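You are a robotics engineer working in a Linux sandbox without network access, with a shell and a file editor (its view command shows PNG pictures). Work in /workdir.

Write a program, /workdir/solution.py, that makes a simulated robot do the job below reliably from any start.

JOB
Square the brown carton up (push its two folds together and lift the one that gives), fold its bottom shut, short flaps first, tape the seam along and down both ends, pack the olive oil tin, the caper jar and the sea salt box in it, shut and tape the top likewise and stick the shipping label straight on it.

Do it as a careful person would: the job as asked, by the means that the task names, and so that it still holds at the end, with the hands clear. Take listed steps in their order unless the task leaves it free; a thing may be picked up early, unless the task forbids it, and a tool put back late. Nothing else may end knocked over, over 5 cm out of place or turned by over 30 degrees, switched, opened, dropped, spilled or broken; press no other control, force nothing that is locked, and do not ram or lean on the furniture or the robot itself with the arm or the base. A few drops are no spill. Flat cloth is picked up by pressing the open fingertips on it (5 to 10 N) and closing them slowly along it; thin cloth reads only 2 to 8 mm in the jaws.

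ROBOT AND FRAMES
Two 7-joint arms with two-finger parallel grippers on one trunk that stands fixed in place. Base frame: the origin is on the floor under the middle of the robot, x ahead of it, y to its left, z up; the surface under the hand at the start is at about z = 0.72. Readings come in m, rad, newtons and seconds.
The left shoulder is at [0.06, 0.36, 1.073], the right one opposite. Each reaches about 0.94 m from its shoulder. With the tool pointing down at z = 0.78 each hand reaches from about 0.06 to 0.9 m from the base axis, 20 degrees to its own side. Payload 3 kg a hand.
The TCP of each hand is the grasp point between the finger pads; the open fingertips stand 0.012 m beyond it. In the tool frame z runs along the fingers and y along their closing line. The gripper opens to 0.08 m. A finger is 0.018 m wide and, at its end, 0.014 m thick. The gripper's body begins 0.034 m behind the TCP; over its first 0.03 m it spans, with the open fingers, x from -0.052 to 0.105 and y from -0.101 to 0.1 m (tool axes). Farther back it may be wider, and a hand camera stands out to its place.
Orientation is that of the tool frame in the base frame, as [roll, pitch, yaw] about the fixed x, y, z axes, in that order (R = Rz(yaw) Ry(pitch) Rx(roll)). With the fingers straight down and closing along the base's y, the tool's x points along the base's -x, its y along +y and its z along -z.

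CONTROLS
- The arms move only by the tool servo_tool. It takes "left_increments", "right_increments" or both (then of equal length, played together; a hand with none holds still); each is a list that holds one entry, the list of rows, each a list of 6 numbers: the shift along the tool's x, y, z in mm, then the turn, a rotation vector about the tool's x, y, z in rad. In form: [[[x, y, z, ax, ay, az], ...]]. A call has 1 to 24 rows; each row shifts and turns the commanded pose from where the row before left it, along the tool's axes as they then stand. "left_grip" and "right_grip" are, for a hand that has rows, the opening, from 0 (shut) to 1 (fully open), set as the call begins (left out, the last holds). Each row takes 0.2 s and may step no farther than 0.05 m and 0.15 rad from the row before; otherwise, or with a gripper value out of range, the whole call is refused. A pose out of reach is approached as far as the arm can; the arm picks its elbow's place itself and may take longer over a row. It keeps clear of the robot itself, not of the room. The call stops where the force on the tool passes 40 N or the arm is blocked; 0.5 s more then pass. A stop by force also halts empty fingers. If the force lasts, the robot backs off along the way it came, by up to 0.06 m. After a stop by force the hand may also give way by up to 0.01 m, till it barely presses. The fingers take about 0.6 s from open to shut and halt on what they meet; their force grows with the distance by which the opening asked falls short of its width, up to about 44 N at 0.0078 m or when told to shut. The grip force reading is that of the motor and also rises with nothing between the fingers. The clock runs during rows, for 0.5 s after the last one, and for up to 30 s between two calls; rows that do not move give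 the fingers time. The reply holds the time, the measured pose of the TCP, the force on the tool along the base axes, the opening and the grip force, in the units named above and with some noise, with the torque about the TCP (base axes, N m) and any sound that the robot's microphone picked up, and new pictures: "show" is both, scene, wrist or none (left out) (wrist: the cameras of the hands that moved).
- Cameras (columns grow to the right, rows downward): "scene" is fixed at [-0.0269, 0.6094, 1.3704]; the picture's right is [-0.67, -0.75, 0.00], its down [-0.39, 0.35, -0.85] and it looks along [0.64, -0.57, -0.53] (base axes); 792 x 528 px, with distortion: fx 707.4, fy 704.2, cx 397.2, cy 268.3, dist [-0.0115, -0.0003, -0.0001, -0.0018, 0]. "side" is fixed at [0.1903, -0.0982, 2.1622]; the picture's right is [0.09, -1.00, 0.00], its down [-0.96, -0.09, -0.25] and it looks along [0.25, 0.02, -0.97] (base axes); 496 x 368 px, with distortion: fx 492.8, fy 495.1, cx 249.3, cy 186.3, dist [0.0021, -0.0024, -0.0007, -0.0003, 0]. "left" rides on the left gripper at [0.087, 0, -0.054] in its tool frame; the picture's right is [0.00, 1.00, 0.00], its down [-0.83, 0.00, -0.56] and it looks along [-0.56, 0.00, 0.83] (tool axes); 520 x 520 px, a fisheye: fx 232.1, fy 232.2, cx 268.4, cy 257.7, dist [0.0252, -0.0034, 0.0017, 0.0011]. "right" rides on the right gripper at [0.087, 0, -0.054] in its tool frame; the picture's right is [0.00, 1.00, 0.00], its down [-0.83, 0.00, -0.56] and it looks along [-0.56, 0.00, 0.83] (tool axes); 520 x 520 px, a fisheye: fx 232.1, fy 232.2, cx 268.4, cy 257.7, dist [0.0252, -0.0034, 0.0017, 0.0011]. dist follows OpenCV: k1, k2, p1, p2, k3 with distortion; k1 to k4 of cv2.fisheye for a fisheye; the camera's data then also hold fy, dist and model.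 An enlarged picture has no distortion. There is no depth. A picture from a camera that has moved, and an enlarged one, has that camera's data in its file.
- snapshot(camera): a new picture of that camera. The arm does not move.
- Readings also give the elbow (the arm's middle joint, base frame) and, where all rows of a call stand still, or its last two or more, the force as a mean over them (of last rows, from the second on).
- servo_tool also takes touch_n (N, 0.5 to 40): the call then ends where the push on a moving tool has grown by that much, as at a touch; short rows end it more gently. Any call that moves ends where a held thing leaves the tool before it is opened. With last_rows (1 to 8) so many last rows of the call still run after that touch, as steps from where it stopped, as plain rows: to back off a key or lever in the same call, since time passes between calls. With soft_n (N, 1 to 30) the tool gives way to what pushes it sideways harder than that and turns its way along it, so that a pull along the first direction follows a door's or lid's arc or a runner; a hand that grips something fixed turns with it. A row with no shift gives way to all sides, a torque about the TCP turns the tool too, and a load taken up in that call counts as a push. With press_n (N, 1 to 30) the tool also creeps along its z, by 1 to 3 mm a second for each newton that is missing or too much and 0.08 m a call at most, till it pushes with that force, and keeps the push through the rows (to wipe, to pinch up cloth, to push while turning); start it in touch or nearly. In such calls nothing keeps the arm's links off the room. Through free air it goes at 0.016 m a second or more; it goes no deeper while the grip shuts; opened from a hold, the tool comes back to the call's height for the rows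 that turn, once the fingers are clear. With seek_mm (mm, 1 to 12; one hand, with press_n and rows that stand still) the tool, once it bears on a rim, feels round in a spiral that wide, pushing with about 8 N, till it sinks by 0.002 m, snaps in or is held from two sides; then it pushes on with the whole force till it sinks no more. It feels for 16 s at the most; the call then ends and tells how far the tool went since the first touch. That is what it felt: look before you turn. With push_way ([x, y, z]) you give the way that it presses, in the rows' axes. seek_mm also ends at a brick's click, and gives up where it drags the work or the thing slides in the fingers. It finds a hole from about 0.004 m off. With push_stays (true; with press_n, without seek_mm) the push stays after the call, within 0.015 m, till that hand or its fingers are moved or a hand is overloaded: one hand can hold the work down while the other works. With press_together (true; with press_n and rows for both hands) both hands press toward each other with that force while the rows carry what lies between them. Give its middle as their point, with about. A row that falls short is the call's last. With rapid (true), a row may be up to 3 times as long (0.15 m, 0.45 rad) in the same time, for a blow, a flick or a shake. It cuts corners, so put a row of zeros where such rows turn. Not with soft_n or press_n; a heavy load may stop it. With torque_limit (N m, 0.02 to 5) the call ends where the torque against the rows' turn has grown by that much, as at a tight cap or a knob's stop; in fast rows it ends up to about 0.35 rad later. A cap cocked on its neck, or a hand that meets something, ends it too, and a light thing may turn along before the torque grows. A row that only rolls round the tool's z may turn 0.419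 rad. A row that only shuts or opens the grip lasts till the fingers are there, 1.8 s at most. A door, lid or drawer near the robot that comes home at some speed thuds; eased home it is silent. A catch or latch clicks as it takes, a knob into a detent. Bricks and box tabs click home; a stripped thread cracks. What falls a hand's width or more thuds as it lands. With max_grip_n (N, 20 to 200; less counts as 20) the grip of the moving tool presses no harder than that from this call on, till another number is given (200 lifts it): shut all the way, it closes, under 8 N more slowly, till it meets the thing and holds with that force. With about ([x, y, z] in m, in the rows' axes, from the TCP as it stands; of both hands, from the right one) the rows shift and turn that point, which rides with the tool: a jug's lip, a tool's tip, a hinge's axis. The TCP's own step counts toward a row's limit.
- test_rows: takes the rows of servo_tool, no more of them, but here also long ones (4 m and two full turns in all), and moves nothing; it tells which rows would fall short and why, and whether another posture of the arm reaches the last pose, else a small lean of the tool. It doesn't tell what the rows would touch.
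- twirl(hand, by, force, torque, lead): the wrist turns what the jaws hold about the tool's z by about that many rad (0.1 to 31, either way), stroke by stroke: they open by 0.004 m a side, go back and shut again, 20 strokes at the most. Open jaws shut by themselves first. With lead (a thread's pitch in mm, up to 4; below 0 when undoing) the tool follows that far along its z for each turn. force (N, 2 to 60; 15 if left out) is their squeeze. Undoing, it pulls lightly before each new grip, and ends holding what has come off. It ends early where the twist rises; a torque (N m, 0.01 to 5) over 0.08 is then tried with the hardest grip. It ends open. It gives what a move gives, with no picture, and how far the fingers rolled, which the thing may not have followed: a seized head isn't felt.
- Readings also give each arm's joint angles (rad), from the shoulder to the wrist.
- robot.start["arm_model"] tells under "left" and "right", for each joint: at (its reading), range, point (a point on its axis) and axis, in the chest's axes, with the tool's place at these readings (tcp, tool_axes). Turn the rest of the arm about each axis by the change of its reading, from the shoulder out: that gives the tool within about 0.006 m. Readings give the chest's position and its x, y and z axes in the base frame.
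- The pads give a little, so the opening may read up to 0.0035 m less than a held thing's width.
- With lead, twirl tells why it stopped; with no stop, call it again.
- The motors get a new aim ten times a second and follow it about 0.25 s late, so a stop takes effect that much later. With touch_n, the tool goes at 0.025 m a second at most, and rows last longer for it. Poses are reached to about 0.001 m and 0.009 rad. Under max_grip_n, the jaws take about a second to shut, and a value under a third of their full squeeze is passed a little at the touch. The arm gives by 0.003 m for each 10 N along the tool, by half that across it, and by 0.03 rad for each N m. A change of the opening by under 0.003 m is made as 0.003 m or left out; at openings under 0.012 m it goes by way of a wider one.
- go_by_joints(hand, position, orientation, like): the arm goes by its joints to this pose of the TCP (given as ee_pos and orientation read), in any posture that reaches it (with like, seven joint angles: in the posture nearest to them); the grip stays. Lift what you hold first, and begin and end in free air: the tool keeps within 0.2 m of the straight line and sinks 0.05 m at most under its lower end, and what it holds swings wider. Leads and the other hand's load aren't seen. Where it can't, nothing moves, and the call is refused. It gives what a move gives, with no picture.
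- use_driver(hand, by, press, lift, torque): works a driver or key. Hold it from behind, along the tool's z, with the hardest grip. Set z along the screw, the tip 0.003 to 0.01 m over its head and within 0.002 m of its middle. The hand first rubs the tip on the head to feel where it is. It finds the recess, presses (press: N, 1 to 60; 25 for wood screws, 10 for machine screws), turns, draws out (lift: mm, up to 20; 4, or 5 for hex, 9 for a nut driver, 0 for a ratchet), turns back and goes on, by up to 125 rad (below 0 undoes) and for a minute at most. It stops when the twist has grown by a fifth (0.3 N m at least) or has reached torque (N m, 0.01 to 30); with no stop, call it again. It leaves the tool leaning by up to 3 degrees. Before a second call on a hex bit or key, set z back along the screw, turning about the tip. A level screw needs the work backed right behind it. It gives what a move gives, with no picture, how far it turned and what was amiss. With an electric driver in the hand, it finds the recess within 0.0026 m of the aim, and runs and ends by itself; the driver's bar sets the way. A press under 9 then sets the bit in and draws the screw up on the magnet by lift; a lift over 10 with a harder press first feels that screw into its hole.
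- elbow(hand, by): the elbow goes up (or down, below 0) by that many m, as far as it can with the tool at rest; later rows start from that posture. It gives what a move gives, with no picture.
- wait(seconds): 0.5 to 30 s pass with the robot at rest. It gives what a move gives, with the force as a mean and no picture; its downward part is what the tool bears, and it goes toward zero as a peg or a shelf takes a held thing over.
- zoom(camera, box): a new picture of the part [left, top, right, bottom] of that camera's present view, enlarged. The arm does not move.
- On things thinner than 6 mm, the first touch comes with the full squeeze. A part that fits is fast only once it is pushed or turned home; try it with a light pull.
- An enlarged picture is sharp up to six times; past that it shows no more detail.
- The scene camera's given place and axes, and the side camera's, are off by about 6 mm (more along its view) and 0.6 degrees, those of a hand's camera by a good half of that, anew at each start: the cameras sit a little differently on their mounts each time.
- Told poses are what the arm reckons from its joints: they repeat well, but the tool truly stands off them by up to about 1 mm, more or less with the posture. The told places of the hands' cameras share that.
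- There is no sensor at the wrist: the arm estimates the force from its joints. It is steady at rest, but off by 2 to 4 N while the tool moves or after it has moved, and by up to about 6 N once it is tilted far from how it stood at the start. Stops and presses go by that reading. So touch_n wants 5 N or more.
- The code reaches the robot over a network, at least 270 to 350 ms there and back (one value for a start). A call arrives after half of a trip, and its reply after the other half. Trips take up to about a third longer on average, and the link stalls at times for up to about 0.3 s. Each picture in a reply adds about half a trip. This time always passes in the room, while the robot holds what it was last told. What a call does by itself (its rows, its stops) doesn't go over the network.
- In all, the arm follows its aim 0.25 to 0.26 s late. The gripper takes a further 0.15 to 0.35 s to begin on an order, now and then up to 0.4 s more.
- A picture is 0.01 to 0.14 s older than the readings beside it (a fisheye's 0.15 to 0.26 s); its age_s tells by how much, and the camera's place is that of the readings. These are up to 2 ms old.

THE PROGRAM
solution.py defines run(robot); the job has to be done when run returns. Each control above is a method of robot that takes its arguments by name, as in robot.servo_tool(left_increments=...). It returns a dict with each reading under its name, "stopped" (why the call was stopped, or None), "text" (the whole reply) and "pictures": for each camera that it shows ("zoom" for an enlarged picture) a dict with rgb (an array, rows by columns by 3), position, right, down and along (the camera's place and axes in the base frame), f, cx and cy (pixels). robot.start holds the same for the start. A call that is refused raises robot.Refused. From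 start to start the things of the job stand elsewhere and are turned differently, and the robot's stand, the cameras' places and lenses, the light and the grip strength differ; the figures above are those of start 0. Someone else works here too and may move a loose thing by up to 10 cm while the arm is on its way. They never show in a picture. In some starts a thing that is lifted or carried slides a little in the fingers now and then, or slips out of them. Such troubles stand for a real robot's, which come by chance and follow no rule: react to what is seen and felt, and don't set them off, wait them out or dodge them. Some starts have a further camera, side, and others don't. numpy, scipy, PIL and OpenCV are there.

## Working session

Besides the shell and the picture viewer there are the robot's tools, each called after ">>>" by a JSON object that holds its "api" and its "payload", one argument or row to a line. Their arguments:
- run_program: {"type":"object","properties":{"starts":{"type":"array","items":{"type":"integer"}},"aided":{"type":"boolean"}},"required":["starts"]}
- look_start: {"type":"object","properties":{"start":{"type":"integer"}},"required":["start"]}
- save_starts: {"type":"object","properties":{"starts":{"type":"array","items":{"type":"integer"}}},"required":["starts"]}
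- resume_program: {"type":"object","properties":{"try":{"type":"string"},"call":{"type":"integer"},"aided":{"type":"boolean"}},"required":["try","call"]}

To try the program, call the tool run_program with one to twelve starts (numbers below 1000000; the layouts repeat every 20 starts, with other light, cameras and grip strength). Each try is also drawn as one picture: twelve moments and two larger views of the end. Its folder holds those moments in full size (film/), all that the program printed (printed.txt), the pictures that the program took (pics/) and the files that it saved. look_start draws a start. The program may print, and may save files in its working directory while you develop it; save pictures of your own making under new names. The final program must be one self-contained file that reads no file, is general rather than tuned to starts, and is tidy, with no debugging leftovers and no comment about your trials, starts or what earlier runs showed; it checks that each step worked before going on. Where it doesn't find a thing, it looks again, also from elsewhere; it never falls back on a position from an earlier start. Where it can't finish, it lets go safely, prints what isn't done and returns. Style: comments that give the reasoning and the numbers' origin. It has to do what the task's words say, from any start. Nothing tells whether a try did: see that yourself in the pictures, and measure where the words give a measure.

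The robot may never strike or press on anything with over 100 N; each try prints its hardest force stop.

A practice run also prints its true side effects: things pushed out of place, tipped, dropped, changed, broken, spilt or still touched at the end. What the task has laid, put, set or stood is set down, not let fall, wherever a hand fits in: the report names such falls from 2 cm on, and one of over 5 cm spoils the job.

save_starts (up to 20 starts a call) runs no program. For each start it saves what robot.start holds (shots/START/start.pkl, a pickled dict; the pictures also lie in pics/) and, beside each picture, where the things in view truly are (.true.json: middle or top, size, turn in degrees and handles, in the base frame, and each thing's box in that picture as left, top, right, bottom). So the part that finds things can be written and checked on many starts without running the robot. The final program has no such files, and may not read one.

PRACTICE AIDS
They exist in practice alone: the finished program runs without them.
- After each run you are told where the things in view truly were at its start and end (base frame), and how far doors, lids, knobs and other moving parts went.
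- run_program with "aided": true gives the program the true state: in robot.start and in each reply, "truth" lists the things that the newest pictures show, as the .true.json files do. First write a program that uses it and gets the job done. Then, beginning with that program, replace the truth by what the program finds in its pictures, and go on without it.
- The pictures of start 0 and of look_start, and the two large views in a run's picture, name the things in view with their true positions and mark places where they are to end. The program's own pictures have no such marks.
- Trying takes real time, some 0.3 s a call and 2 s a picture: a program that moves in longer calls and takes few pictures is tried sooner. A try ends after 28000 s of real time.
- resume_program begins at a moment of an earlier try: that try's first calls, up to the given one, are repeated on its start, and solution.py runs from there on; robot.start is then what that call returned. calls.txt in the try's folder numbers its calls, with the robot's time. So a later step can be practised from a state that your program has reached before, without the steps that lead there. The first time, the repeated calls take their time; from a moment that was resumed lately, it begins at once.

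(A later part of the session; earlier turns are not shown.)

```bash
cd /workdir; dev/L; dev/M 4 400 '*_left' '*_scene'
```

```text
/workdir/runs/031_start5
   [loc] C(499,-272,841) yaw25.0 tilt90 kw=116.7 lw=63.3 rw=63.3 
[ 0.5005 -0.2005  0.892 ] 25.0
    ['left hand out of reach, approached as far as the arm can: row 1 (row 1: the arm would meet the other arm; short by 0.01 m and 0.07 rad)']
    ['left hand out of reach, approached as far as the arm can: row 1 (row 1: the arm would meet the other arm; short by 0.022 m and 0.14 rad)']
    ['left hand out of reach, approached as far as the arm can: row 5 (row 5: the arm would meet the other arm; short by 0.003 m and 0.017 rad)']
#11 short l p(472,-152,1040) e(0,0,0) a0.0 F(1.0,-2.5,0.3) o79.7
#11 short r p(672,-109,1022) e(0,0,0) a0.0 F(1.0,-1.1,1.7) o80.0
    ['left hand out of reach, approached as far as the arm can: row 1 (row 1: the arm would meet the other arm; short by 0.02 m and 0.14 rad)']
   [] C(499,-272,841) yaw25.0 tilt90 kw=116.7 lw=63.3 rw=63.3 
#13 short l p(469,-156,1037) e(0,0,0) a0.0 F(0.9,-2.0,0.8) o79.7
#13 short r p(666,-112,1012) e(0,0,0) a0.0 F(1.7,-1.1,1.6) o80.0
    ['left hand out of reach, approached as far as the arm can: row 1 (row 1: the arm would meet the other arm; short by 0.012 m and 0.087 rad)']
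   [] C(499,-272,841) yaw25.0 tilt90 kw=116.7 lw=63.3 rw=63.3 
  STOP stopped in row 7 (right hand): the force on the tool passed its limit at 54 N (the readings are
   [loc] C(490,-277,841) yaw23.0 tilt90 kbf=-1.3 kw=116.7 ftf=1.0 ltf=-1.0 lw=63.3 rbf=0.8 rw=63.3 
[ 0.4935 -0.205   0.892 ] 23.0
  STOP stopped in row 12 (right hand): the force on the tool passed its limit at 44 N (the readings ar
#21 hold r p(518,-231,917) e(0,0,0) a0.0 F(-2.1,-1.9,5.8) o80.0
#24 B38 l p(479,-170,966) e(-0,2,8) a1.2 F(-0.1,5.1,12.4) o59.8
   [] C(497,-300,841) yaw35.0 tilt90 kbf=10.0 ktf=-2.9 kw=132.3 ftf=2.5 lbf=-3.7 lw=47.7 rbf=-4.3 rw=47.7 
#29 A38 r p(507,-242,961) e(-0,-3,4) a0.9 F(-3.0,-6.2,11.7) o59.2
   [] C(505,-300,841) yaw35.0 tilt90 kbf=11.4 kw=129.5 fbf=38.5 ftf=4.3 lbf=-23.4 ltf=-1.0 lw=50.5 rbf=-4.7 rw=50.5 
#31 shut l p(486,-187,924) e(0,-0,18) a2.9 F(2.0,1.1,32.7) o60.2
#31 shut r p(500,-226,908) e(-1,-2,2) a0.6 F(1.0,-4.3,9.6) o60.2
   [loc] C(500,-305,841) yaw26.0 tilt90 kbf=24.8 ktf=-0.6 kw=125.9 fbf=45.8 ftf=1.8 lbf=-44.9 ltf=-1.0 lw=54.1 rbf=-14.6 rw=54.1 
[ 0.5105 -0.234   0.892 ] 26.0
#38 gun r p(493,-504,751) e(-6,-2,0) a1.4 F(-0.1,-2.3,1.9) o22.1
#42 work r p(709,-141,1169) e(4,0,-5) a1.2 F(0.7,-1.0,-2.1) o22.1
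    ['left hand out of reach, approached as far as the arm can: row 18 (row 18: the arm would meet the other arm; short by 0.003 m and 0.035 rad)']
    ['left hand out of reach, approached as far as the arm can: row 1 (row 1: the arm would meet the other arm; short by 0.016 m and 0.035 rad)']
  STOP stopped in row 2 (left hand): the arm was blocked (arm near the other arm); the commanded pose 
#45 holdboth l p(432,-262,1034) e(0,0,0) a0.0 F(0.7,-0.8,-0.5) o49.6
    ['left hand out of reach, approached as far as the arm can: row 1 (row 1: the arm would meet the other arm; short by 0.003 m and 0.0 rad)']
#47 on r p(675,-157,1025) e(1,-1,-4) a1.2 F(-0.1,-1.5,-2.8) o22.1
#49 top r p(589,-200,1099) e(2,-1,-2) a1.0 F(1.4,-0.1,-1.8) o22.1
   [] C(431,-270,842) yaw28.0 tilt90 kbf=24.7 kw=125.2 fbf=45.5 lbf=-44.6 ltf=-1.0 lw=54.8 rbf=-11.9 rw=54.8 
  STOP stopped in row 3 (left hand): the force on the tool passed its limit at 43 N (the readings are 
#53 side l p(487,-179,950) e(0,0,0) a0.0 F(2.3,0.3,9.8) o79.4
#55 edge r p(325,-329,1073) e(2,-2,-3) a1.0 F(0.4,-1.9,-1.4) o22.1
#57 leg r p(310,-338,1003) e(3,-2,-2) a0.8 F(2.4,-0.4,-2.0) o22.1
[-1.321  0.079  0.813  2.578  0.656  1.939 -0.417]
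   [leg] C(412,-288,842) yaw27.0 tilt88 kbf=42.6 kw=137.4 fbf=45.5 ftf=6.8 lbf=-44.6 ltf=-2.7 lw=42.6 rbf=-30.9 rtf=-1.0 rw=42.6 
#60 cut34 r p(337,-324,1020) e(2,-2,-2) a0.6 F(0.3,-1.6,-3.8) o22.1
#61 cut26 r p(359,-313,1030) e(2,-2,-3) a0.7 F(0.5,-1.1,-2.0) o22.1
#62 cut18 r p(381,-303,1036) e(3,-2,-3) a0.6 F(2.1,-1.5,-2.5) o22.1
#63 cut10 r p(402,-292,1038) e(3,-2,-2) a0.8 F(0.4,-1.1,-2.8) o22.1
#64 cut2 r p(425,-281,1036) e(3,-2,-3) a0.9 F(-0.3,-0.7,-3.5) o22.1
#65 off r p(397,-295,1036) e(4,-2,-3) a0.9 F(1.0,-1.5,-2.8) o22.1
   [off] C(412,-288,842) yaw27.0 tilt88 kbf=42.6 kw=137.4 fbf=45.5 ftf=6.8 lbf=-44.6 ltf=-2.7 lw=42.6 rbf=-30.9 
```

```bash
cd /workdir; ls; ls dev
```

```text
dev
pics
runs
shots
solution.py
start0
L
M
col.py
e1.py
e10.py
e11.py
e12.py
e13.py
e14.py
e15.py
e16.py
e17.py
e18.py
e19.py
e2.py
e20.py
e21.py
e22.py
e23.py
e24.py
e25.py
e3.py
e4.py
e5.py
e6.py
e7.py
e8.py
e9.py
kin.py
lib0.py
lib1.py
mk.sh
tab.py
```

```bash
cd /workdir; cat dev/lib0.py; cat dev/lib1.py; cat dev/e25.py
```

```text
import numpy as np, cv2, json, math
from scipy.spatial.transform import Rotation as Rot
np.set_printoptions(precision=4, suppress=True, linewidth=150)
_LOG=[]
def print(*a):
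    if not _LOG: _LOG.append(open('log.txt','w'))
    _LOG[0].write(' '.join(str(x) for x in a)+'\n'); _LOG[0].flush()
def A(*a): return np.array(a, float)
def fm(v,k=0): return '('+','.join(f'{x:.{k}f}' for x in v)+')'
def unit(v): v=np.asarray(v,float); return v/np.linalg.norm(v)
def rot(axis, deg): return Rot.from_rotvec(unit(axis)*np.radians(deg)).as_matrix()
X,Y,Z=np.eye(3)
def frame(z, x):
    z=unit(z); x=unit(np.asarray(x,float)-z*np.dot(x,z)); return np.c_[x,np.cross(z,x),z]
DOWN=frame(-Z,-X)
def down(yaw): return rot(Z,yaw)@DOWN
class Bot:
    def __init__(s, robot):
        s.r=robot; s.last={}; s.truth={}; s.cmd={}; s.n=-1
        s.take(robot.start)
        if 'left_ee_pos' not in s.last: s.take(robot.wait(seconds=0.5))
        for h in ('left','right'): s.cmd[h]=s.pose(h)
    def take(s, r):
        s.n+=1
        s.last.update({k:v for k,v in r.items() if k not in('pictures',)})
        for t in r.get('truth',[]) or []: s.truth[t['name']]=t
        return r
    def pose(s,h): return np.array(s.last[h+'_ee_pos']), Rot.from_euler('xyz',s.last[h+'_orientation']).as_matrix()
    def force(s,h): return np.array(s.last[h+'_contact_force'])
    def q(s,h): return np.array(s.last[h+'_joint angles'])
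    def rows(s,h,poses):
        p,R=s.cmd[h]; out=[]
        for p2,R2 in poses:
            out.append([*(R.T@(p2-p)*1000), *Rot.from_matrix(R.T@R2).as_rotvec()]); p,R=p2,R2
        return [[float(v) for v in r] for r in out]
    def move(s, left=None, right=None, step=0.045, turn=0.14, gl=None, gr=None, hold=0, tag='', **kw):
        ways={h:(w if isinstance(w,list) else [w]) for h,w in (('left',left),('right',right)) if w is not None}
        n=max(len(w) for w in ways.values())
        ways={h:w+[w[-1]]*(n-len(w)) for h,w in ways.items()}
        cur={h:s.cmd[h] for h in ways}; P={h:[] for h in ways}
        for i in range(n):
            k=1; seg={}
            for h in ways:
                p,R=ways[h][i]; p=np.asarray(p,float); p0,R0=cur[h]
                if R is None: R=R0
                rv=Rot.from_matrix(R0.T@R).as_rotvec(); seg[h]=(p0,R0,p,rv); cur[h]=(p,R)
                k=max(k,math.ceil(np.linalg.norm(p-p0)/step-1e-6),math.ceil(np.linalg.norm(rv)/turn-1e-6))
            for h,(p0,R0,p,rv) in seg.items():
                P[h]+=[(p0+(p-p0)*j/k,R0@Rot.from_rotvec(rv*j/k).as_matrix()) for j in range(1,k+1)]
        for h in P: P[h]+=[P[h][-1]]*hold
        N=len(next(iter(P.values()))); show=kw.pop('show',None)
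        for a in range(0,N,24):
            args=dict(kw)
            for h in P: args[h+'_increments']=[s.rows(h,P[h][a:a+24])]
            if gl is not None: args['left_grip']=gl/0.08
            if gr is not None: args['right_grip']=gr/0.08
            if show and a+24>=N: args['show']=show
            r=s.take(s.r.servo_tool(**args))
            for h in P: s.cmd[h]=P[h][a:a+24][-1]
            if r['stopped'] or 'press_n' in kw or 'soft_n' in kw or 'out of reach' in r['text']:
                if r['stopped']: print('  STOP',r['stopped'][:95])
                for h in P: s.cmd[h]=s.pose(h)
                if r['stopped'] or 'out of reach' in r['text']: break
        s.say(tag,list(P) if tag else [],r)
        return r
    def say(s,tag,hs,r=None):
        for h in hs:
            p,R=s.pose(h); e=(p-s.cmd[h][0])*1000; ea=np.degrees(Rot.from_matrix(R@s.cmd[h][1].T).as_rotvec())
            print(f"#{s.n} {tag} {h[0]} p{fm(p*1000,0)} e{fm(e,0)} a{np.linalg.norm(ea):.1f} F{fm(s.force(h),1)} o{s.last[h+'_opening']*1000:.1f}")
        if r is not None:
            ex=[l for l in r['text'].split('\n') if not l.startswith(('clock','left_','right_','chest','stop')) and 'joints allow' not in l]
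            if ex: print('   ',ex)
    def grip(s,h,w,**kw):
        return s.move(**{h:s.cmd[h], 'g'+h[0]:w},**kw)
    def zoom(s,cam,box,name=None):
        p=s.take(s.r.zoom(camera=cam,box=[int(b) for b in box]))['pictures']['zoom']
        if name: save(p,name)
        return p
    def snap(s,cam,name=None):
        p=s.take(s.r.snapshot(camera=cam))['pictures'][cam]
        if name: save(p,name)
        return p
    def state(s,tag='',cams=('scene',),name=None):
        s.truth={}
        for c in cams: s.snap(c,name and name+'_'+c)
        t=s.truth.get('brown carton'); o=f'   [{tag}] '
        if t: o+=f"C{fm(np.array(t['centre'])*1000)} yaw{t['yaw']} tilt{t['tilt']} "
        for k in sorted(s.truth):
            if 'now' in s.truth[k] and 'carton' in k and abs(s.truth[k]['now'])>0.5: o+=''.join(w[0] if w!='back' else 'k' for w in k.split()[2:])+f"={s.truth[k]['now']:.1f} "
        print(o)
def save(p,name):
    cv2.imwrite(name+'.png',p['rgb'][...,::-1])
    json.dump({k:(np.asarray(v).tolist()) for k,v in p.items() if k!='rgb'},open(name+'.json','w'))
def load(name):
    p=json.load(open(name+'.json')); p['rgb']=cv2.imread(name+'.png')[...,::-1].copy(); return p
def project(c,P):
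    P=np.asarray(P,float); v=(P-np.array(c['position']))@np.array([c['right'],c['down'],c['along']]).T
    x,y,z=v[...,0],v[...,1],v[...,2]; m=c.get('model')
    if m=='fisheye':
        r=np.hypot(x,y)+1e-12; t=np.arctan2(r,z); k=c['dist']; d=t*(1+k[0]*t**2+k[1]*t**4+k[2]*t**6+k[3]*t**8); x,y=x/r*d,y/r*d
    else:
        x,y=x/z,y/z
        if m=='radial':
            k1,k2,p1,p2,k3=c['dist']; r2=x*x+y*y; g=1+k1*r2+k2*r2**2+k3*r2**3
            x,y=x*g+2*p1*x*y+p2*(r2+2*x*x), y*g+p1*(r2+2*y*y)+2*p2*x*y
    return np.stack([c['f']*x+c['cx'],c.get('fy',c['f'])*y+c['cy']],-1)
def rays(c,uv):
    uv=np.asarray(uv,float); x=(uv[...,0]-c['cx'])/c['f']; y=(uv[...,1]-c['cy'])/c.get('fy',c['f'])
    if c.get('model')=='fisheye':
        d=np.hypot(x,y)+1e-12; t=d.copy(); k=c['dist']
        for _ in range(8): t=d/(1+k[0]*t**2+k[1]*t**4+k[2]*t**6+k[3]*t**8)
        v=np.stack([x/d*np.sin(t),y/d*np.sin(t),np.cos(t)],-1)
    else: v=np.stack([x,y,np.ones_like(x)],-1)
    v=v@np.array([c['right'],c['down'],c['along']]); return v/np.linalg.norm(v,axis=-1,keepdims=True)
def onz(c,uv,z):
    v=rays(c,uv); o=np.array(c['position']); return o+v*((z-o[2])/v[...,2])[...,None]
CAM=A(0.087,0,-0.054); CAMA=A(-0.562,0,0.827)
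def campose(pos, along, xhint):
    """tool pose that puts the hand camera at pos looking along; xhint ~ tool x"""
    C=frame(along,xhint); R=C@frame(CAMA,X).T
    return np.asarray(pos)-R@CAM, R
T=0.72
def fingerpts(w):
    return np.array([[x,s*(w/2+y),z] for s in (1,-1) for x,y,z in [(a,b,0.012) for a in (-.009,.009) for b in (0,.014)]])
def touch(R,P,n,w=0.0):
    """TCP position at which the fingertips' foremost point along -n lies at P"""
    F=fingerpts(w)@R.T; m=F.mean(0); return P-m+n*(m@n-(F@n).min())
def cartonpose(b):
    t=b.truth; f=np.array(t['brown carton']['centre']); k=np.array(t['brown carton back wall']['centre'])
    return (f+k)/2, t['brown carton']['yaw']
def touch1(R,P,n,w,toward):
    """like touch, with only the finger that lies toward the given direction"""
    F=fingerpts(w); s=np.sign(R[:,1]@toward); F=F[F[:,1]*s>0]@R.T; m=F.mean(0); return P-m+n*(m@n-(F@n).min())
def up(P,z): return (P[0]+Z*z,P[1])
ROLLER=A(0.227,-0.0336,0); TG=A(0.03,0,0.002); G0=np.c_[-Z,X,-Y]
def gunpose(P,lean,C):
    Gw=C@rot(Y,-lean)@G0
    return P+Gw@(TG-ROLLER),Gw@DOWN
def swing(z):
    a=np.cross(-Z,z); s=np.linalg.norm(a)
    return np.eye(3) if s<1e-9 else rot(a,np.degrees(np.arctan2(s,-z[2])))
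def twist(h,R):
    M=swing(R[:,2]).T@R@DOWN.T; mid=60 if h=='right' else -80
    return (np.degrees(np.arctan2(M[1,0],M[0,0]))-mid+180)%360-180+mid
def route(h,a,c):
    (p0,R0),(p1,R1)=a,c; t0,t1=twist(h,R0),twist(h,R1)
    s0,s1=[Rot.from_matrix(swing(R[:,2])).as_rotvec() for R in (R0,R1)]
    n=int((abs(t1-t0)+np.degrees(np.linalg.norm(s1-s0)))/7.5)+1
    return [(p0+(p1-p0)*k,Rot.from_rotvec(s0+(s1-s0)*k).as_matrix()@down(t0+(t1-t0)*k)) for k in np.linspace(0,1,n+1)[1:]]
def go(b,h,*poses,**kw):
    way=[]; a=b.cmd[h]
    for c in poses: way+=route(h,a,c); a=c
    return b.move(**{h:way},**kw)
def shift(P,d): return (P[0]+d,P[1])
TH=0.0037; FL=0.0705
class Box:
    def __init__(s,c,yaw,top): s.o=A(c[0],c[1],top); s.C=rot(Z,yaw); s.yaw=yaw
    def at(s,*p): return s.o+s.C@A(*p)
def locate(b,top,name=None,cams=('scene','left')):
    b.state('loc',cams,name=name); c,yaw=cartonpose(b); return Box(c,(yaw+60)%180-60,top)
def short_pose(k,s,al,back=0,lean=25):
    C=k.C; r=np.interp(al,[0,90,120,150,160],[.055,.055,.05,.044,.043])
    R=C@rot(Y,s*lean)@frame(-Z,-s*Y); n=C@rot(Y,-s*al)@(s*X); u=C@rot(Y,-s*al)@Z
    return touch1(R,k.at(s*0.105,s*0.01,-.004)+n*(TH+back)+u*r,n,0.08,-s*C[:,0]),R
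def fold_short(b,k,amax,a0=0):
    S=lambda s,*a:short_pose(k,s,*a)
    go(b,'right',up(S(1,a0,0.04),0.12),gr=0.08); go(b,'left',up(S(-1,a0,0.04),0.12),gl=0.08)
    b.move(left=S(-1,a0,0.03),right=S(1,a0,0.03))
    b.move(left=S(-1,a0),right=S(1,a0),step=0.005)
    for xs in (np.arange(a0+3,31,3),np.arange(35,amax+1,5)):
        r=b.move(left=[S(-1,x) for x in xs],right=[S(1,x) for x in xs],hold=2,tag='short'); b.state(cams=('left',))
        if r['stopped']: break
    xs=np.arange(amax-5,49,-8)
    b.move(left=[S(-1,x,0.002) for x in xs]+[up(S(-1,50),0.1)],right=[S(1,x,0.002) for x in xs]+[up(S(1,50),0.1)])
def edge(k,s,be,lift=0):
    C=k.C; lam=np.interp(be,[0,25,45,80],[20,35,35,55]); d=np.interp(be,[0,15,40,70,90],[.004,.004,.002,.001,.002])
    R=C@rot(X,-s*lam)@frame(-Z,s*Y); n=C@rot(X,s*be)@(s*Y); u=C@rot(X,s*be)@Z
    p=k.at(0,s*0.07,0)+n*TH+u*FL
    p=p-R@A(0,0,0.012) if be+lam<90 else p-u*np.interp(be,[55,80],[0.009,0.016])-R@A(0.009,0,0.012)
    return p+Z*(lift-d),R
def fold_long(b,k):
    C=k.C; y=C[:,1]; R=C@rot(X,8)@frame(-Z,-Y)
    hold=lambda z:(touch(R,k.at(0,-0.028,z),Z,0.08),R)
    go(b,'left',shift(edge(k,1,0,0.1),y*0.14),gl=0.06)
    go(b,'right',hold(0.12),gr=0.08); b.move(right=hold(0.05),step=0.02); b.move(right=hold(-0.008),step=0.005,tag='hold')
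    b.move(left=[shift(edge(k,1,0,0.02),y*0.05),edge(k,1,0,0.015)]); b.move(left=edge(k,1,0),step=0.003)
    b.move(left=[edge(k,1,x) for x in np.arange(2,39,2)],hold=2,tag='B38'); b.state(cams=('left',))
    b.move(right=[hold(0.07),shift(hold(0.12),-y*0.04)],step=0.02)
    b.move(right=edge(k,-1,0,0.012),gr=0.06); b.move(right=edge(k,-1,0),step=0.003)
    b.move(right=[edge(k,-1,x) for x in np.arange(2,39,2)],hold=2,tag='A38'); b.state(cams=('left',))
    xs=np.arange(41,93,3)
    b.move(left=[edge(k,1,x) for x in xs],right=[edge(k,-1,x) for x in xs],hold=2,tag='shut')
    xs=np.arange(85,44,-8)
    b.move(left=[edge(k,1,x,0.004) for x in xs]+[shift(edge(k,1,45,0.1),y*0.06)],right=[edge(k,-1,x,0.004) for x in xs]+[shift(edge(k,-1,45,0.1),-y*0.06)])
def gun_grip(og,yaw):
    G=rot(Z,yaw); return og+G@TG,G@DOWN
def take_gun(b,P):
    go(b,'right',up(P,0.3),up(P,0.06),gr=0.05); b.move(right=P,step=0.02); b.grip('right',0,hold=3,tag='gun')
    b.move(right=up(P,0.04),step=0.01); b.move(right=up(P,0.36),step=0.03)
def put_gun(b,P):
    go(b,'right',up(P,0.36),step=0.03,turn=0.1); b.move(right=up(P,0.02),step=0.03); b.move(right=P,step=0.004,hold=1,tag='gun down')
    b.grip('right',0.05,hold=2); b.move(right=up(P,0.3))
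def tape_start(b,k):
    C=k.C; E=0.1087; r=0.012
    g=lambda x,z,lean:gunpose(k.at(x,0,z+TH),lean,C)
    Rl=C@rot(Y,-25)@frame(-Z,-X); P=lambda z:(touch(Rl,k.at(-0.085,0,TH+z),Z,0.05),Rl)
    go(b,'right',(b.cmd['right'][0],g(0,0,0)[1]),g(E+0.04,0.09,-10),turn=0.1,step=0.03,tag='work')
    go(b,'left',P(0.12),gl=0.05); b.move(left=P(0.06),step=0.02); b.move(left=P(-0.006),step=0.005,hold=2,tag='holdboth')
    b.move(right=g(E+r+0.012,-0.055,-10),step=0.02)
    b.move(right=g(E+r-0.007,-0.055,-10),step=0.003,hold=2,tag='on')
    b.move(right=[g(E+r-0.007,0,-10)]+[g(E+(r-0.006)*np.cos(a),(r-0.004)*np.sin(a),-10+10*np.sin(a)) for a in np.linspace(0,np.pi/2,6)]+[g(0.05,r-0.004,0)],step=0.005,hold=2,tag='top')
    b.state(cams=('left',))
    b.move(left=P(0.06),step=0.01)
    Rl=C@rot(X,-40)@frame(-Z,Y); H=lambda z:(touch(Rl,k.at(0,0.055,TH+z),Z,0.08),Rl)
    go(b,'left',shift(P(0.08),C[:,1]*0.15),shift(H(0.06),C[:,1]*0.06),H(0.015),gl=0.08); b.move(left=H(-0.004),step=0.003,hold=2,tag='side')
    b.move(right=[g(-0.04,r-0.004,15),g(-E,r-0.004,40)],step=0.008,tag='edge')
    b.move(right=[g(-E-(r-0.006)*np.sin(a),(r-0.004)*np.cos(a),40+4*np.sin(a)) for a in np.linspace(0,np.pi/2,6)]+[g(-E-r+0.006,-0.055,44)],step=0.004,hold=2,tag='leg'); print(b.q('right'))
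    return g
def run(robot):
    b=Bot(robot)
    R=rot(Y,90)@rot(Z,-20)@frame(X,Y); b.cmd['left']=(A(0.55,-0.2,1.0),R)
    R=rot(Z,115)@R; p=A(0.50,-0.2,0)+rot(Z,25)@A(0.016,0.063,0)
    b.move(left=(p+Z*0.97,R),step=0.02); b.move(left=(p+Z*(T+0.220),R),step=0.004,hold=2)
    b.grip('left',0.03,hold=2); b.move(left=(p+Z*1.05,R),step=0.02)
    k=locate(b,0.892); print(k.o,k.yaw)
    fold_short(b,k,130); k=locate(b,0.892,'a'); print(k.o,k.yaw)
    fold_long(b,k); k=locate(b,0.892,'b'); print(k.o,k.yaw)
    P=gun_grip(A(0.463,-0.509,0.749)+rot(Z,10)@A(0.007,0,0),10); take_gun(b,P)
    g=tape_start(b,k); b.state('leg',('scene','left'),name='c')
    E=0.1087; r=0.012
    for th in (34,26,18,10,2):
        b.move(right=g(-E-max(r,-0.018*np.sin(np.radians(th))+0.024*np.cos(np.radians(th)))+0.006,-0.055,th),turn=0.03,hold=2,tag=f'cut{th}')
    b.move(right=g(-E-0.05,-0.055,2),step=0.004,hold=2,tag='off'); b.state('off',('scene','left'),name='d')
```

```bash
cd /workdir; cat dev/kin.py dev/col.py dev/M dev/L dev/mk.sh dev/tab.py; python3 dev/tab.py; ls runs | tail -5; ls runs/031*
```

```text
import numpy as np, pickle, sys
from scipy.spatial.transform import Rotation as Rot
sys.path.insert(0,'/workdir/dev')
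import builtins
from lib0 import A,unit,rot,frame,X,Y,Z,DOWN,down,fm
S=pickle.load(open('/workdir/shots/6/start.pkl','rb'))
CH=np.array([0,0,1.073])
def rodr(a,t):
    K=np.array([[0,-a[2],a[1]],[a[2],0,-a[0]],[-a[1],a[0],0]]); return np.eye(3)+np.sin(t)*K+(1-np.cos(t))*K@K
class Arm:
    def __init__(s,h):
        m=S['arm_model'][h]; s.h=h; s.at=np.array(m['at']); s.lim=np.array(m['range']); s.pt=np.array(m['point'])+CH
        s.ax=np.array([unit(a) for a in m['axis']]); s.tcp=np.array(m['tcp'])+CH; s.R=Rot.from_matrix(np.array(m['tool_axes']).T).as_matrix()
    def fk(s,q):
        R=np.eye(3); t=np.zeros(3); P=[];W=[]
        for i in range(7):
            P.append(R@s.pt[i]+t); W.append(R@s.ax[i])
            Ri=rodr(s.ax[i],q[i]-s.at[i]); t=t+R@(s.pt[i]-Ri@s.pt[i]); R=R@Ri
        return R@s.tcp+t,R@s.R,np.array(P),np.array(W)
    def ik(s,p,R,q,it=60,null=0.05):
        q=q.copy(); mid=s.lim.mean(1); half=(s.lim[:,1]-s.lim[:,0])/2
        for k in range(it):
            p0,R0,P,W=s.fk(q); e=np.r_[p-p0,0.3*Rot.from_matrix(R@R0.T).as_rotvec()]
            J=np.r_[np.cross(W,p0-P).T,0.3*W.T]
            Ji=J.T@np.linalg.inv(J@J.T+1e-4*np.eye(6))
            g=-null*((q-mid)/half)**5*8 if k<it-8 else np.zeros(7)
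            d=Ji@e+(np.eye(7)-Ji@J)@g
            d*=min(1,0.3/ (np.abs(d).max()+1e-9)); q=np.clip(q+d,s.lim[:,0],s.lim[:,1])
            if np.abs(d).max()<1e-4: break
        p0,R0,P,W=s.fk(q)
        return q,np.linalg.norm(p-p0)+0.3*np.linalg.norm(Rot.from_matrix(R@R0.T).as_rotvec())
    def margin(s,q): return np.minimum(q-s.lim[:,0],s.lim[:,1]-q)
    def follow(s,poses,q=None,step=0.04,turn=0.15,it=12):
        """track straight segments, as servo rows do; returns [(q,err,minmargin)] at each pose"""
        q=s.at.copy() if q is None else q; out=[]
        p0,R0=s.fk(q)[:2]
        for p,R in poses:
            rv=Rot.from_matrix(R0.T@R).as_rotvec(); n=int(max(np.linalg.norm(p-p0)/step,np.linalg.norm(rv)/turn))+1; worst=0; mm=9
            for j in range(1,n+1):
                q,e=s.ik(p0+(p-p0)*j/n,R0@Rot.from_rotvec(rv*j/n).as_matrix(),q,it); worst=max(worst,e); mm=min(mm,s.margin(q).min())
            out.append((q,worst,mm)); p0,R0=p,R
        return out
ARM={h:Arm(h) for h in ('left','right')}
def show(h,poses,q=None,names=None):
    a=ARM[h]
    for i,(q,e,m) in enumerate(a.follow(poses,q)):
        P=a.fk(q)[2]
        builtins.print(names[i] if names else i,h[0],'err%.3f'%e,'mm%.2f'%m,'j%d'%(a.margin(q).argmin()+1),fm(q,2),'elb',fm(P[3],2),'wr',fm(P[4],2))
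    return q
import numpy as np, itertools
from kin import *
def boxpts(lo,hi,s=0.006):
    g=[np.linspace(a,b,max(2,int(np.ceil((b-a)/s))+1)) for a,b in zip(lo,hi)]
    P=np.stack(np.meshgrid(*g,indexing='ij'),-1)
    m=np.zeros(P.shape[:3],bool); m[[0,-1]]=1; m[:,[0,-1]]=1; m[:,:,[0,-1]]=1
    return P[m]
def cyl(r,z0,z1,s=0.008):
    t=np.linspace(0,2*np.pi,int(2*np.pi*r/s),endpoint=False)
    return np.array([[r*np.cos(a),r*np.sin(a),z] for z in np.arange(z0,z1+1e-6,s) for a in t])
def handparts(w=0.0,side=1):
    f=[]
    for s in (1,-1):
        for lo,hi in (((-.009,0,-.008),(.009,.014,.012)),((-.0105,.006,-.022),(.0105,.021,-.008)),((-.0105,.008,-.034),(.0105,.026,-.022))):
            p=boxpts(lo,hi,0.005); p[:,1]=s*(p[:,1]+w/2); f.append(p)
    stick=np.array([A(.035,0,-.115)+t*A(.052,0,.061)+d for t in np.linspace(0,1,14) for d in (A(0,.007,0),A(0,-.007,0),A(.005,0,-.005),A(-.005,0,.005))])
    b=boxpts((-.03,0,-.155),(.03,.088,-.115),0.008); b[:,1]*=side
    return dict(finger=np.vstack(f),body=np.vstack([boxpts((-.032,-.101,-.1),(.032,.101,-.045)),boxpts((-.024,-.101,-.045),(.024,.101,-.034))]),
      conn=boxpts((-.052,-.02,-.088),(-.03,.02,-.05)),cam=np.vstack([boxpts((.07,-.018,-.075),(.105,.018,-.036)),stick]),wrist=np.vstack([cyl(.045,-.155,-.1),cyl(.055,-.27,-.155),b]))
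def sdf(P,box):
    c,R,h=box; d=np.abs((P-c)@R)-h
    return np.linalg.norm(np.maximum(d,0),axis=1)+np.minimum(d.max(1),0)
T=0.72
LL,WW,HH,FL,TH=0.21,0.14,0.101,0.0705,0.0037
def carton(c,yaw,top,ang,foot=True):
    """square carton standing; local x along seam; top = z of long-flap hinges; ang=(+x short,-x short,+y long,-y long) deg inward"""
    C=rot(Z,yaw); B={}; o=A(c[0],c[1],top)
    for n,d,half,ln,dz,a in (('s+',X,LL/2,WW,-.004,ang[0]),('s-',-X,LL/2,WW,-.004,ang[1]),('l+',Y,WW/2,LL,0,ang[2]),('l-',-Y,WW/2,LL,0,ang[3])):
        t=np.cross(Z,d); R=C@np.c_[d,t,Z]; hgt=top-T
        B['w'+n]=(o+C@(d*(half+TH/2))-Z*(hgt/2-dz/2),R,A(TH/2,ln/2,hgt/2+dz/2))
        Rf=R@rot(Y,-a); B[n]=(o+C@(d*half)+Z*dz+Rf@A(TH/2,0,FL/2),Rf,A(TH/2,ln/2-.003,FL/2))
    return B
def clear(parts,p,R,B,skip=()):
    best=(9,'')
    for k,P in parts.items():
        W=p+P@R.T
        for n,b in B.items():
            if (k,n) in skip: continue
            d=sdf(W,b).min()
            if d<best[0]: best=(d,k+'/'+n)
        if W[:,2].min()-T<best[0]: best=(W[:,2].min()-T,k+'/table')
    return best
#!/usr/bin/env python3
"""M cols width names... : montage of pictures of the last run -> /tmp/a.jpg"""
import sys,glob,cv2,numpy as np,os,re
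ds=sorted(glob.glob('/workdir/runs/*'),key=lambda d:int(os.path.basename(d).split('_')[0]))
d=ds[-1]; a=sys.argv[1:]
if a[0].startswith('@'): d=[x for x in ds if int(os.path.basename(x).split('_')[0])==int(a[0][1:])][0]; a=a[1:]
n,w=int(a[0]),int(a[1]); fs=[]
for p in a[2:]: fs+=sorted(glob.glob(os.path.join(d,p+'.png')))
ims=[]
for f in fs:
    i=cv2.imread(f); i=cv2.resize(i,(w,int(w*i.shape[0]/i.shape[1])),interpolation=cv2.INTER_AREA)
    cv2.putText(i,os.path.basename(f)[:-4],(4,16),0,0.5,(0,255,255),1,cv2.LINE_AA); ims.append(i)
rows=[]
for k in range(0,len(ims),n):
    r=ims[k:k+n]; h=max(i.shape[0] for i in r)
    r=np.hstack([np.pad(i,((0,h-i.shape[0]),(0,0),(0,0))) for i in r]); rows.append(np.pad(r,((0,0),(0,n*w-r.shape[1]),(0,0))))
cv2.imwrite('/tmp/a.jpg',np.vstack(rows),[1,90])
#!/bin/bash
d=$(ls -d /workdir/runs/* | sort -V | tail -1); echo $d; cat $d/log.txt | cut -c1-${1:-200}; tail -5 $d/printed.txt 2>/dev/null
#!/bin/bash
# usage: mk.sh file1 file2 ... -> solution.py
cd /workdir/dev; cat "$@" > ../solution.py
import json,pickle,numpy as np
def truth(i):
    T={}
    for c in ['scene','side','left','right']:
        try:
            for t in json.load(open(f'/workdir/shots/{i}/pics/000_{c}.true.json'))['things']: T[t['name']]=t
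        except FileNotFoundError: pass
    return T
if __name__=='__main__':
  for i in range(20):
    T=truth(i); s=f'{i:2d} '
    for k,n in [('brown carton','C'),('red tape gun','G'),('shipping label','L'),('olive oil tin','T'),('caper jar','J'),('sea salt box','S'),('carton leaflet','F'),('black lid','B')]:
        t=T.get(k)
        s+= f"{n}({t['centre'][0]:.2f},{t['centre'][1]:+.2f},{t['yaw']:+4.0f}) " if t else n+'(      -        ) '
    print(s)
 0 C(0.50,-0.02, -61) G(0.56,-0.35, +11) L(0.78,+0.06, -89) T(0.42,+0.19, -87) J(0.76,+0.17,-163) S(0.63,+0.16,+100) F(      -        ) B(0.43,+0.36, -90) 
 1 C(0.52,-0.13,-102) G(      -        ) L(0.71,-0.04, -76) T(0.45,+0.08,-110) J(0.76,+0.09, +89) S(0.61,+0.11, -26) F(      -        ) B(0.43,+0.27, -90) 
 2 C(0.53,-0.03, -72) G(      -        ) L(0.75,+0.07, -87) T(0.48,+0.25,  +9) J(0.59,+0.16, -26) S(0.83,+0.20,+160) F(      -        ) B(      -        ) 
 3 C(0.48,-0.21, -63) G(      -        ) L(0.73,-0.12, -98) T(0.47,+0.11, +25) J(0.48,-0.02,+133) S(0.79,+0.01, -42) F(      -        ) B(      -        ) 
 4 C(0.55,-0.03, -95) G(      -        ) L(0.70,+0.08, -69) T(0.42,+0.14,-178) J(0.36,+0.24,+135) S(0.58,+0.16, -43) F(      -        ) B(0.38,+0.36, -90) 
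 5 C(0.52,-0.12, -90) G(      -        ) L(0.74,-0.04, -90) T(0.42,+0.16, -38) J(0.60,+0.14, -19) S(0.76,+0.09, -99) F(      -        ) B(0.43,+0.27, -90) 
 6 C(0.48,-0.04, -91) G(0.54,-0.37,  +9) L(0.72,-0.04,-111) T(0.47,+0.21,-140) J(0.59,+0.12,+103) S(0.72,+0.19,+168) F(      -        ) B(0.43,+0.36, -90) 
 7 C(0.42,-0.16, -95) G(0.49,-0.52,  +9) L(0.71,-0.05,-113) T(0.40,+0.05,-157) J(0.59,-0.02,-117) S(0.64,+0.08,-107) F(      -        ) B(      -        ) 
 8 C(0.48,-0.05, -98) G(      -        ) L(0.66,-0.01,-108) T(0.33,+0.14,-129) J(0.47,+0.14, -36) S(0.61,+0.12, +12) F(      -        ) B(      -        ) 
 9 C(0.47,-0.23, -90) G(0.50,-0.58, +10) L(0.69,-0.14, -90) T(0.47,+0.07, -24) J(0.40,-0.06,+127) S(0.66,+0.04, +92) F(      -        ) B(      -        ) 
10 C(0.37,-0.02, -97) G(      -        ) L(0.61,-0.01, -85) T(0.32,+0.20, -58) J(0.52,+0.25, +34) S(0.53,+0.13,+140) F(      -        ) B(      -        ) 
11 C(0.54,-0.20, -81) G(0.55,-0.51,  +8) L(0.71,-0.05,-101) T(0.41,+0.06, +41) J(0.68,+0.09, -97) S(0.56,+0.04,-124) F(      -        ) B(      -        ) 
12 C(0.41,-0.11,-105) G(      -        ) L(0.61,+0.02, -97) T(0.45,+0.10,  -6) J(0.64,+0.13,-163) S(0.41,+0.23, +17) F(      -        ) B(      -        ) 
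13 C(0.47,-0.09, -77) G(0.59,-0.42, +11) L(0.70,-0.04, -78) T(0.43,+0.14, +78) J(0.62,+0.17,-176) S(0.52,+0.12, -82) F(      -        ) B(      -        ) 
14 C(0.48,-0.12, -90) G(0.48,-0.46, +11) L(0.67,-0.01, -77) T(0.39,+0.14, -69) J(0.31,-0.00,+151) S(0.62,+0.13, +62) F(0.76,-0.35, -91) B(      -        ) 
15 C(0.55,-0.06,-105) G(      -        ) L(0.75,-0.16, -70) T(0.54,+0.18,-160) J(0.68,+0.10,+161) S(0.84,+0.06,-172) F(      -        ) B(0.48,+0.27, -90) 
16 C(0.45,-0.23, -87) G(      -        ) L(0.67,-0.08,-110) T(0.40,-0.02, -57) J(0.52,-0.05, -48) S(0.55,+0.04, +94) F(      -        ) B(0.38,+0.17, -90) 
17 C(0.49,-0.20,-123) G(0.48,-0.51, +10) L(0.74,-0.06, -85) T(0.38,+0.04,-125) J(0.54,-0.01, +19) S(0.65,+0.04,-102) F(      -        ) B(      -        ) 
18 C(0.42,-0.12, -92) G(      -        ) L(0.65,-0.03, -95) T(0.37,+0.08, +61) J(0.51,+0.09, +38) S(0.62,+0.09,-162) F(0.79,-0.33, -91) B(      -        ) 
19 C(0.55,-0.13, -88) G(0.59,-0.46,  +8) L(0.76,-0.11,-107) T(0.51,+0.08,-105) J(0.62,+0.12,-128) S(0.77,+0.12,+164) F(      -        ) B(      -        ) 
027_start5
028_start5
029_start5
030_start5
031_start5
a_left.json
a_left.png
a_scene.json
a_scene.png
b_left.json
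b_left.png
b_scene.json
b_scene.png
c_left.json
c_left.png
c_scene.json
c_scene.png
calls.txt
d_left.json
d_left.png
d_scene.json
d_scene.png
film
film.png
log.txt
pics
printed.txt
solution.py
```

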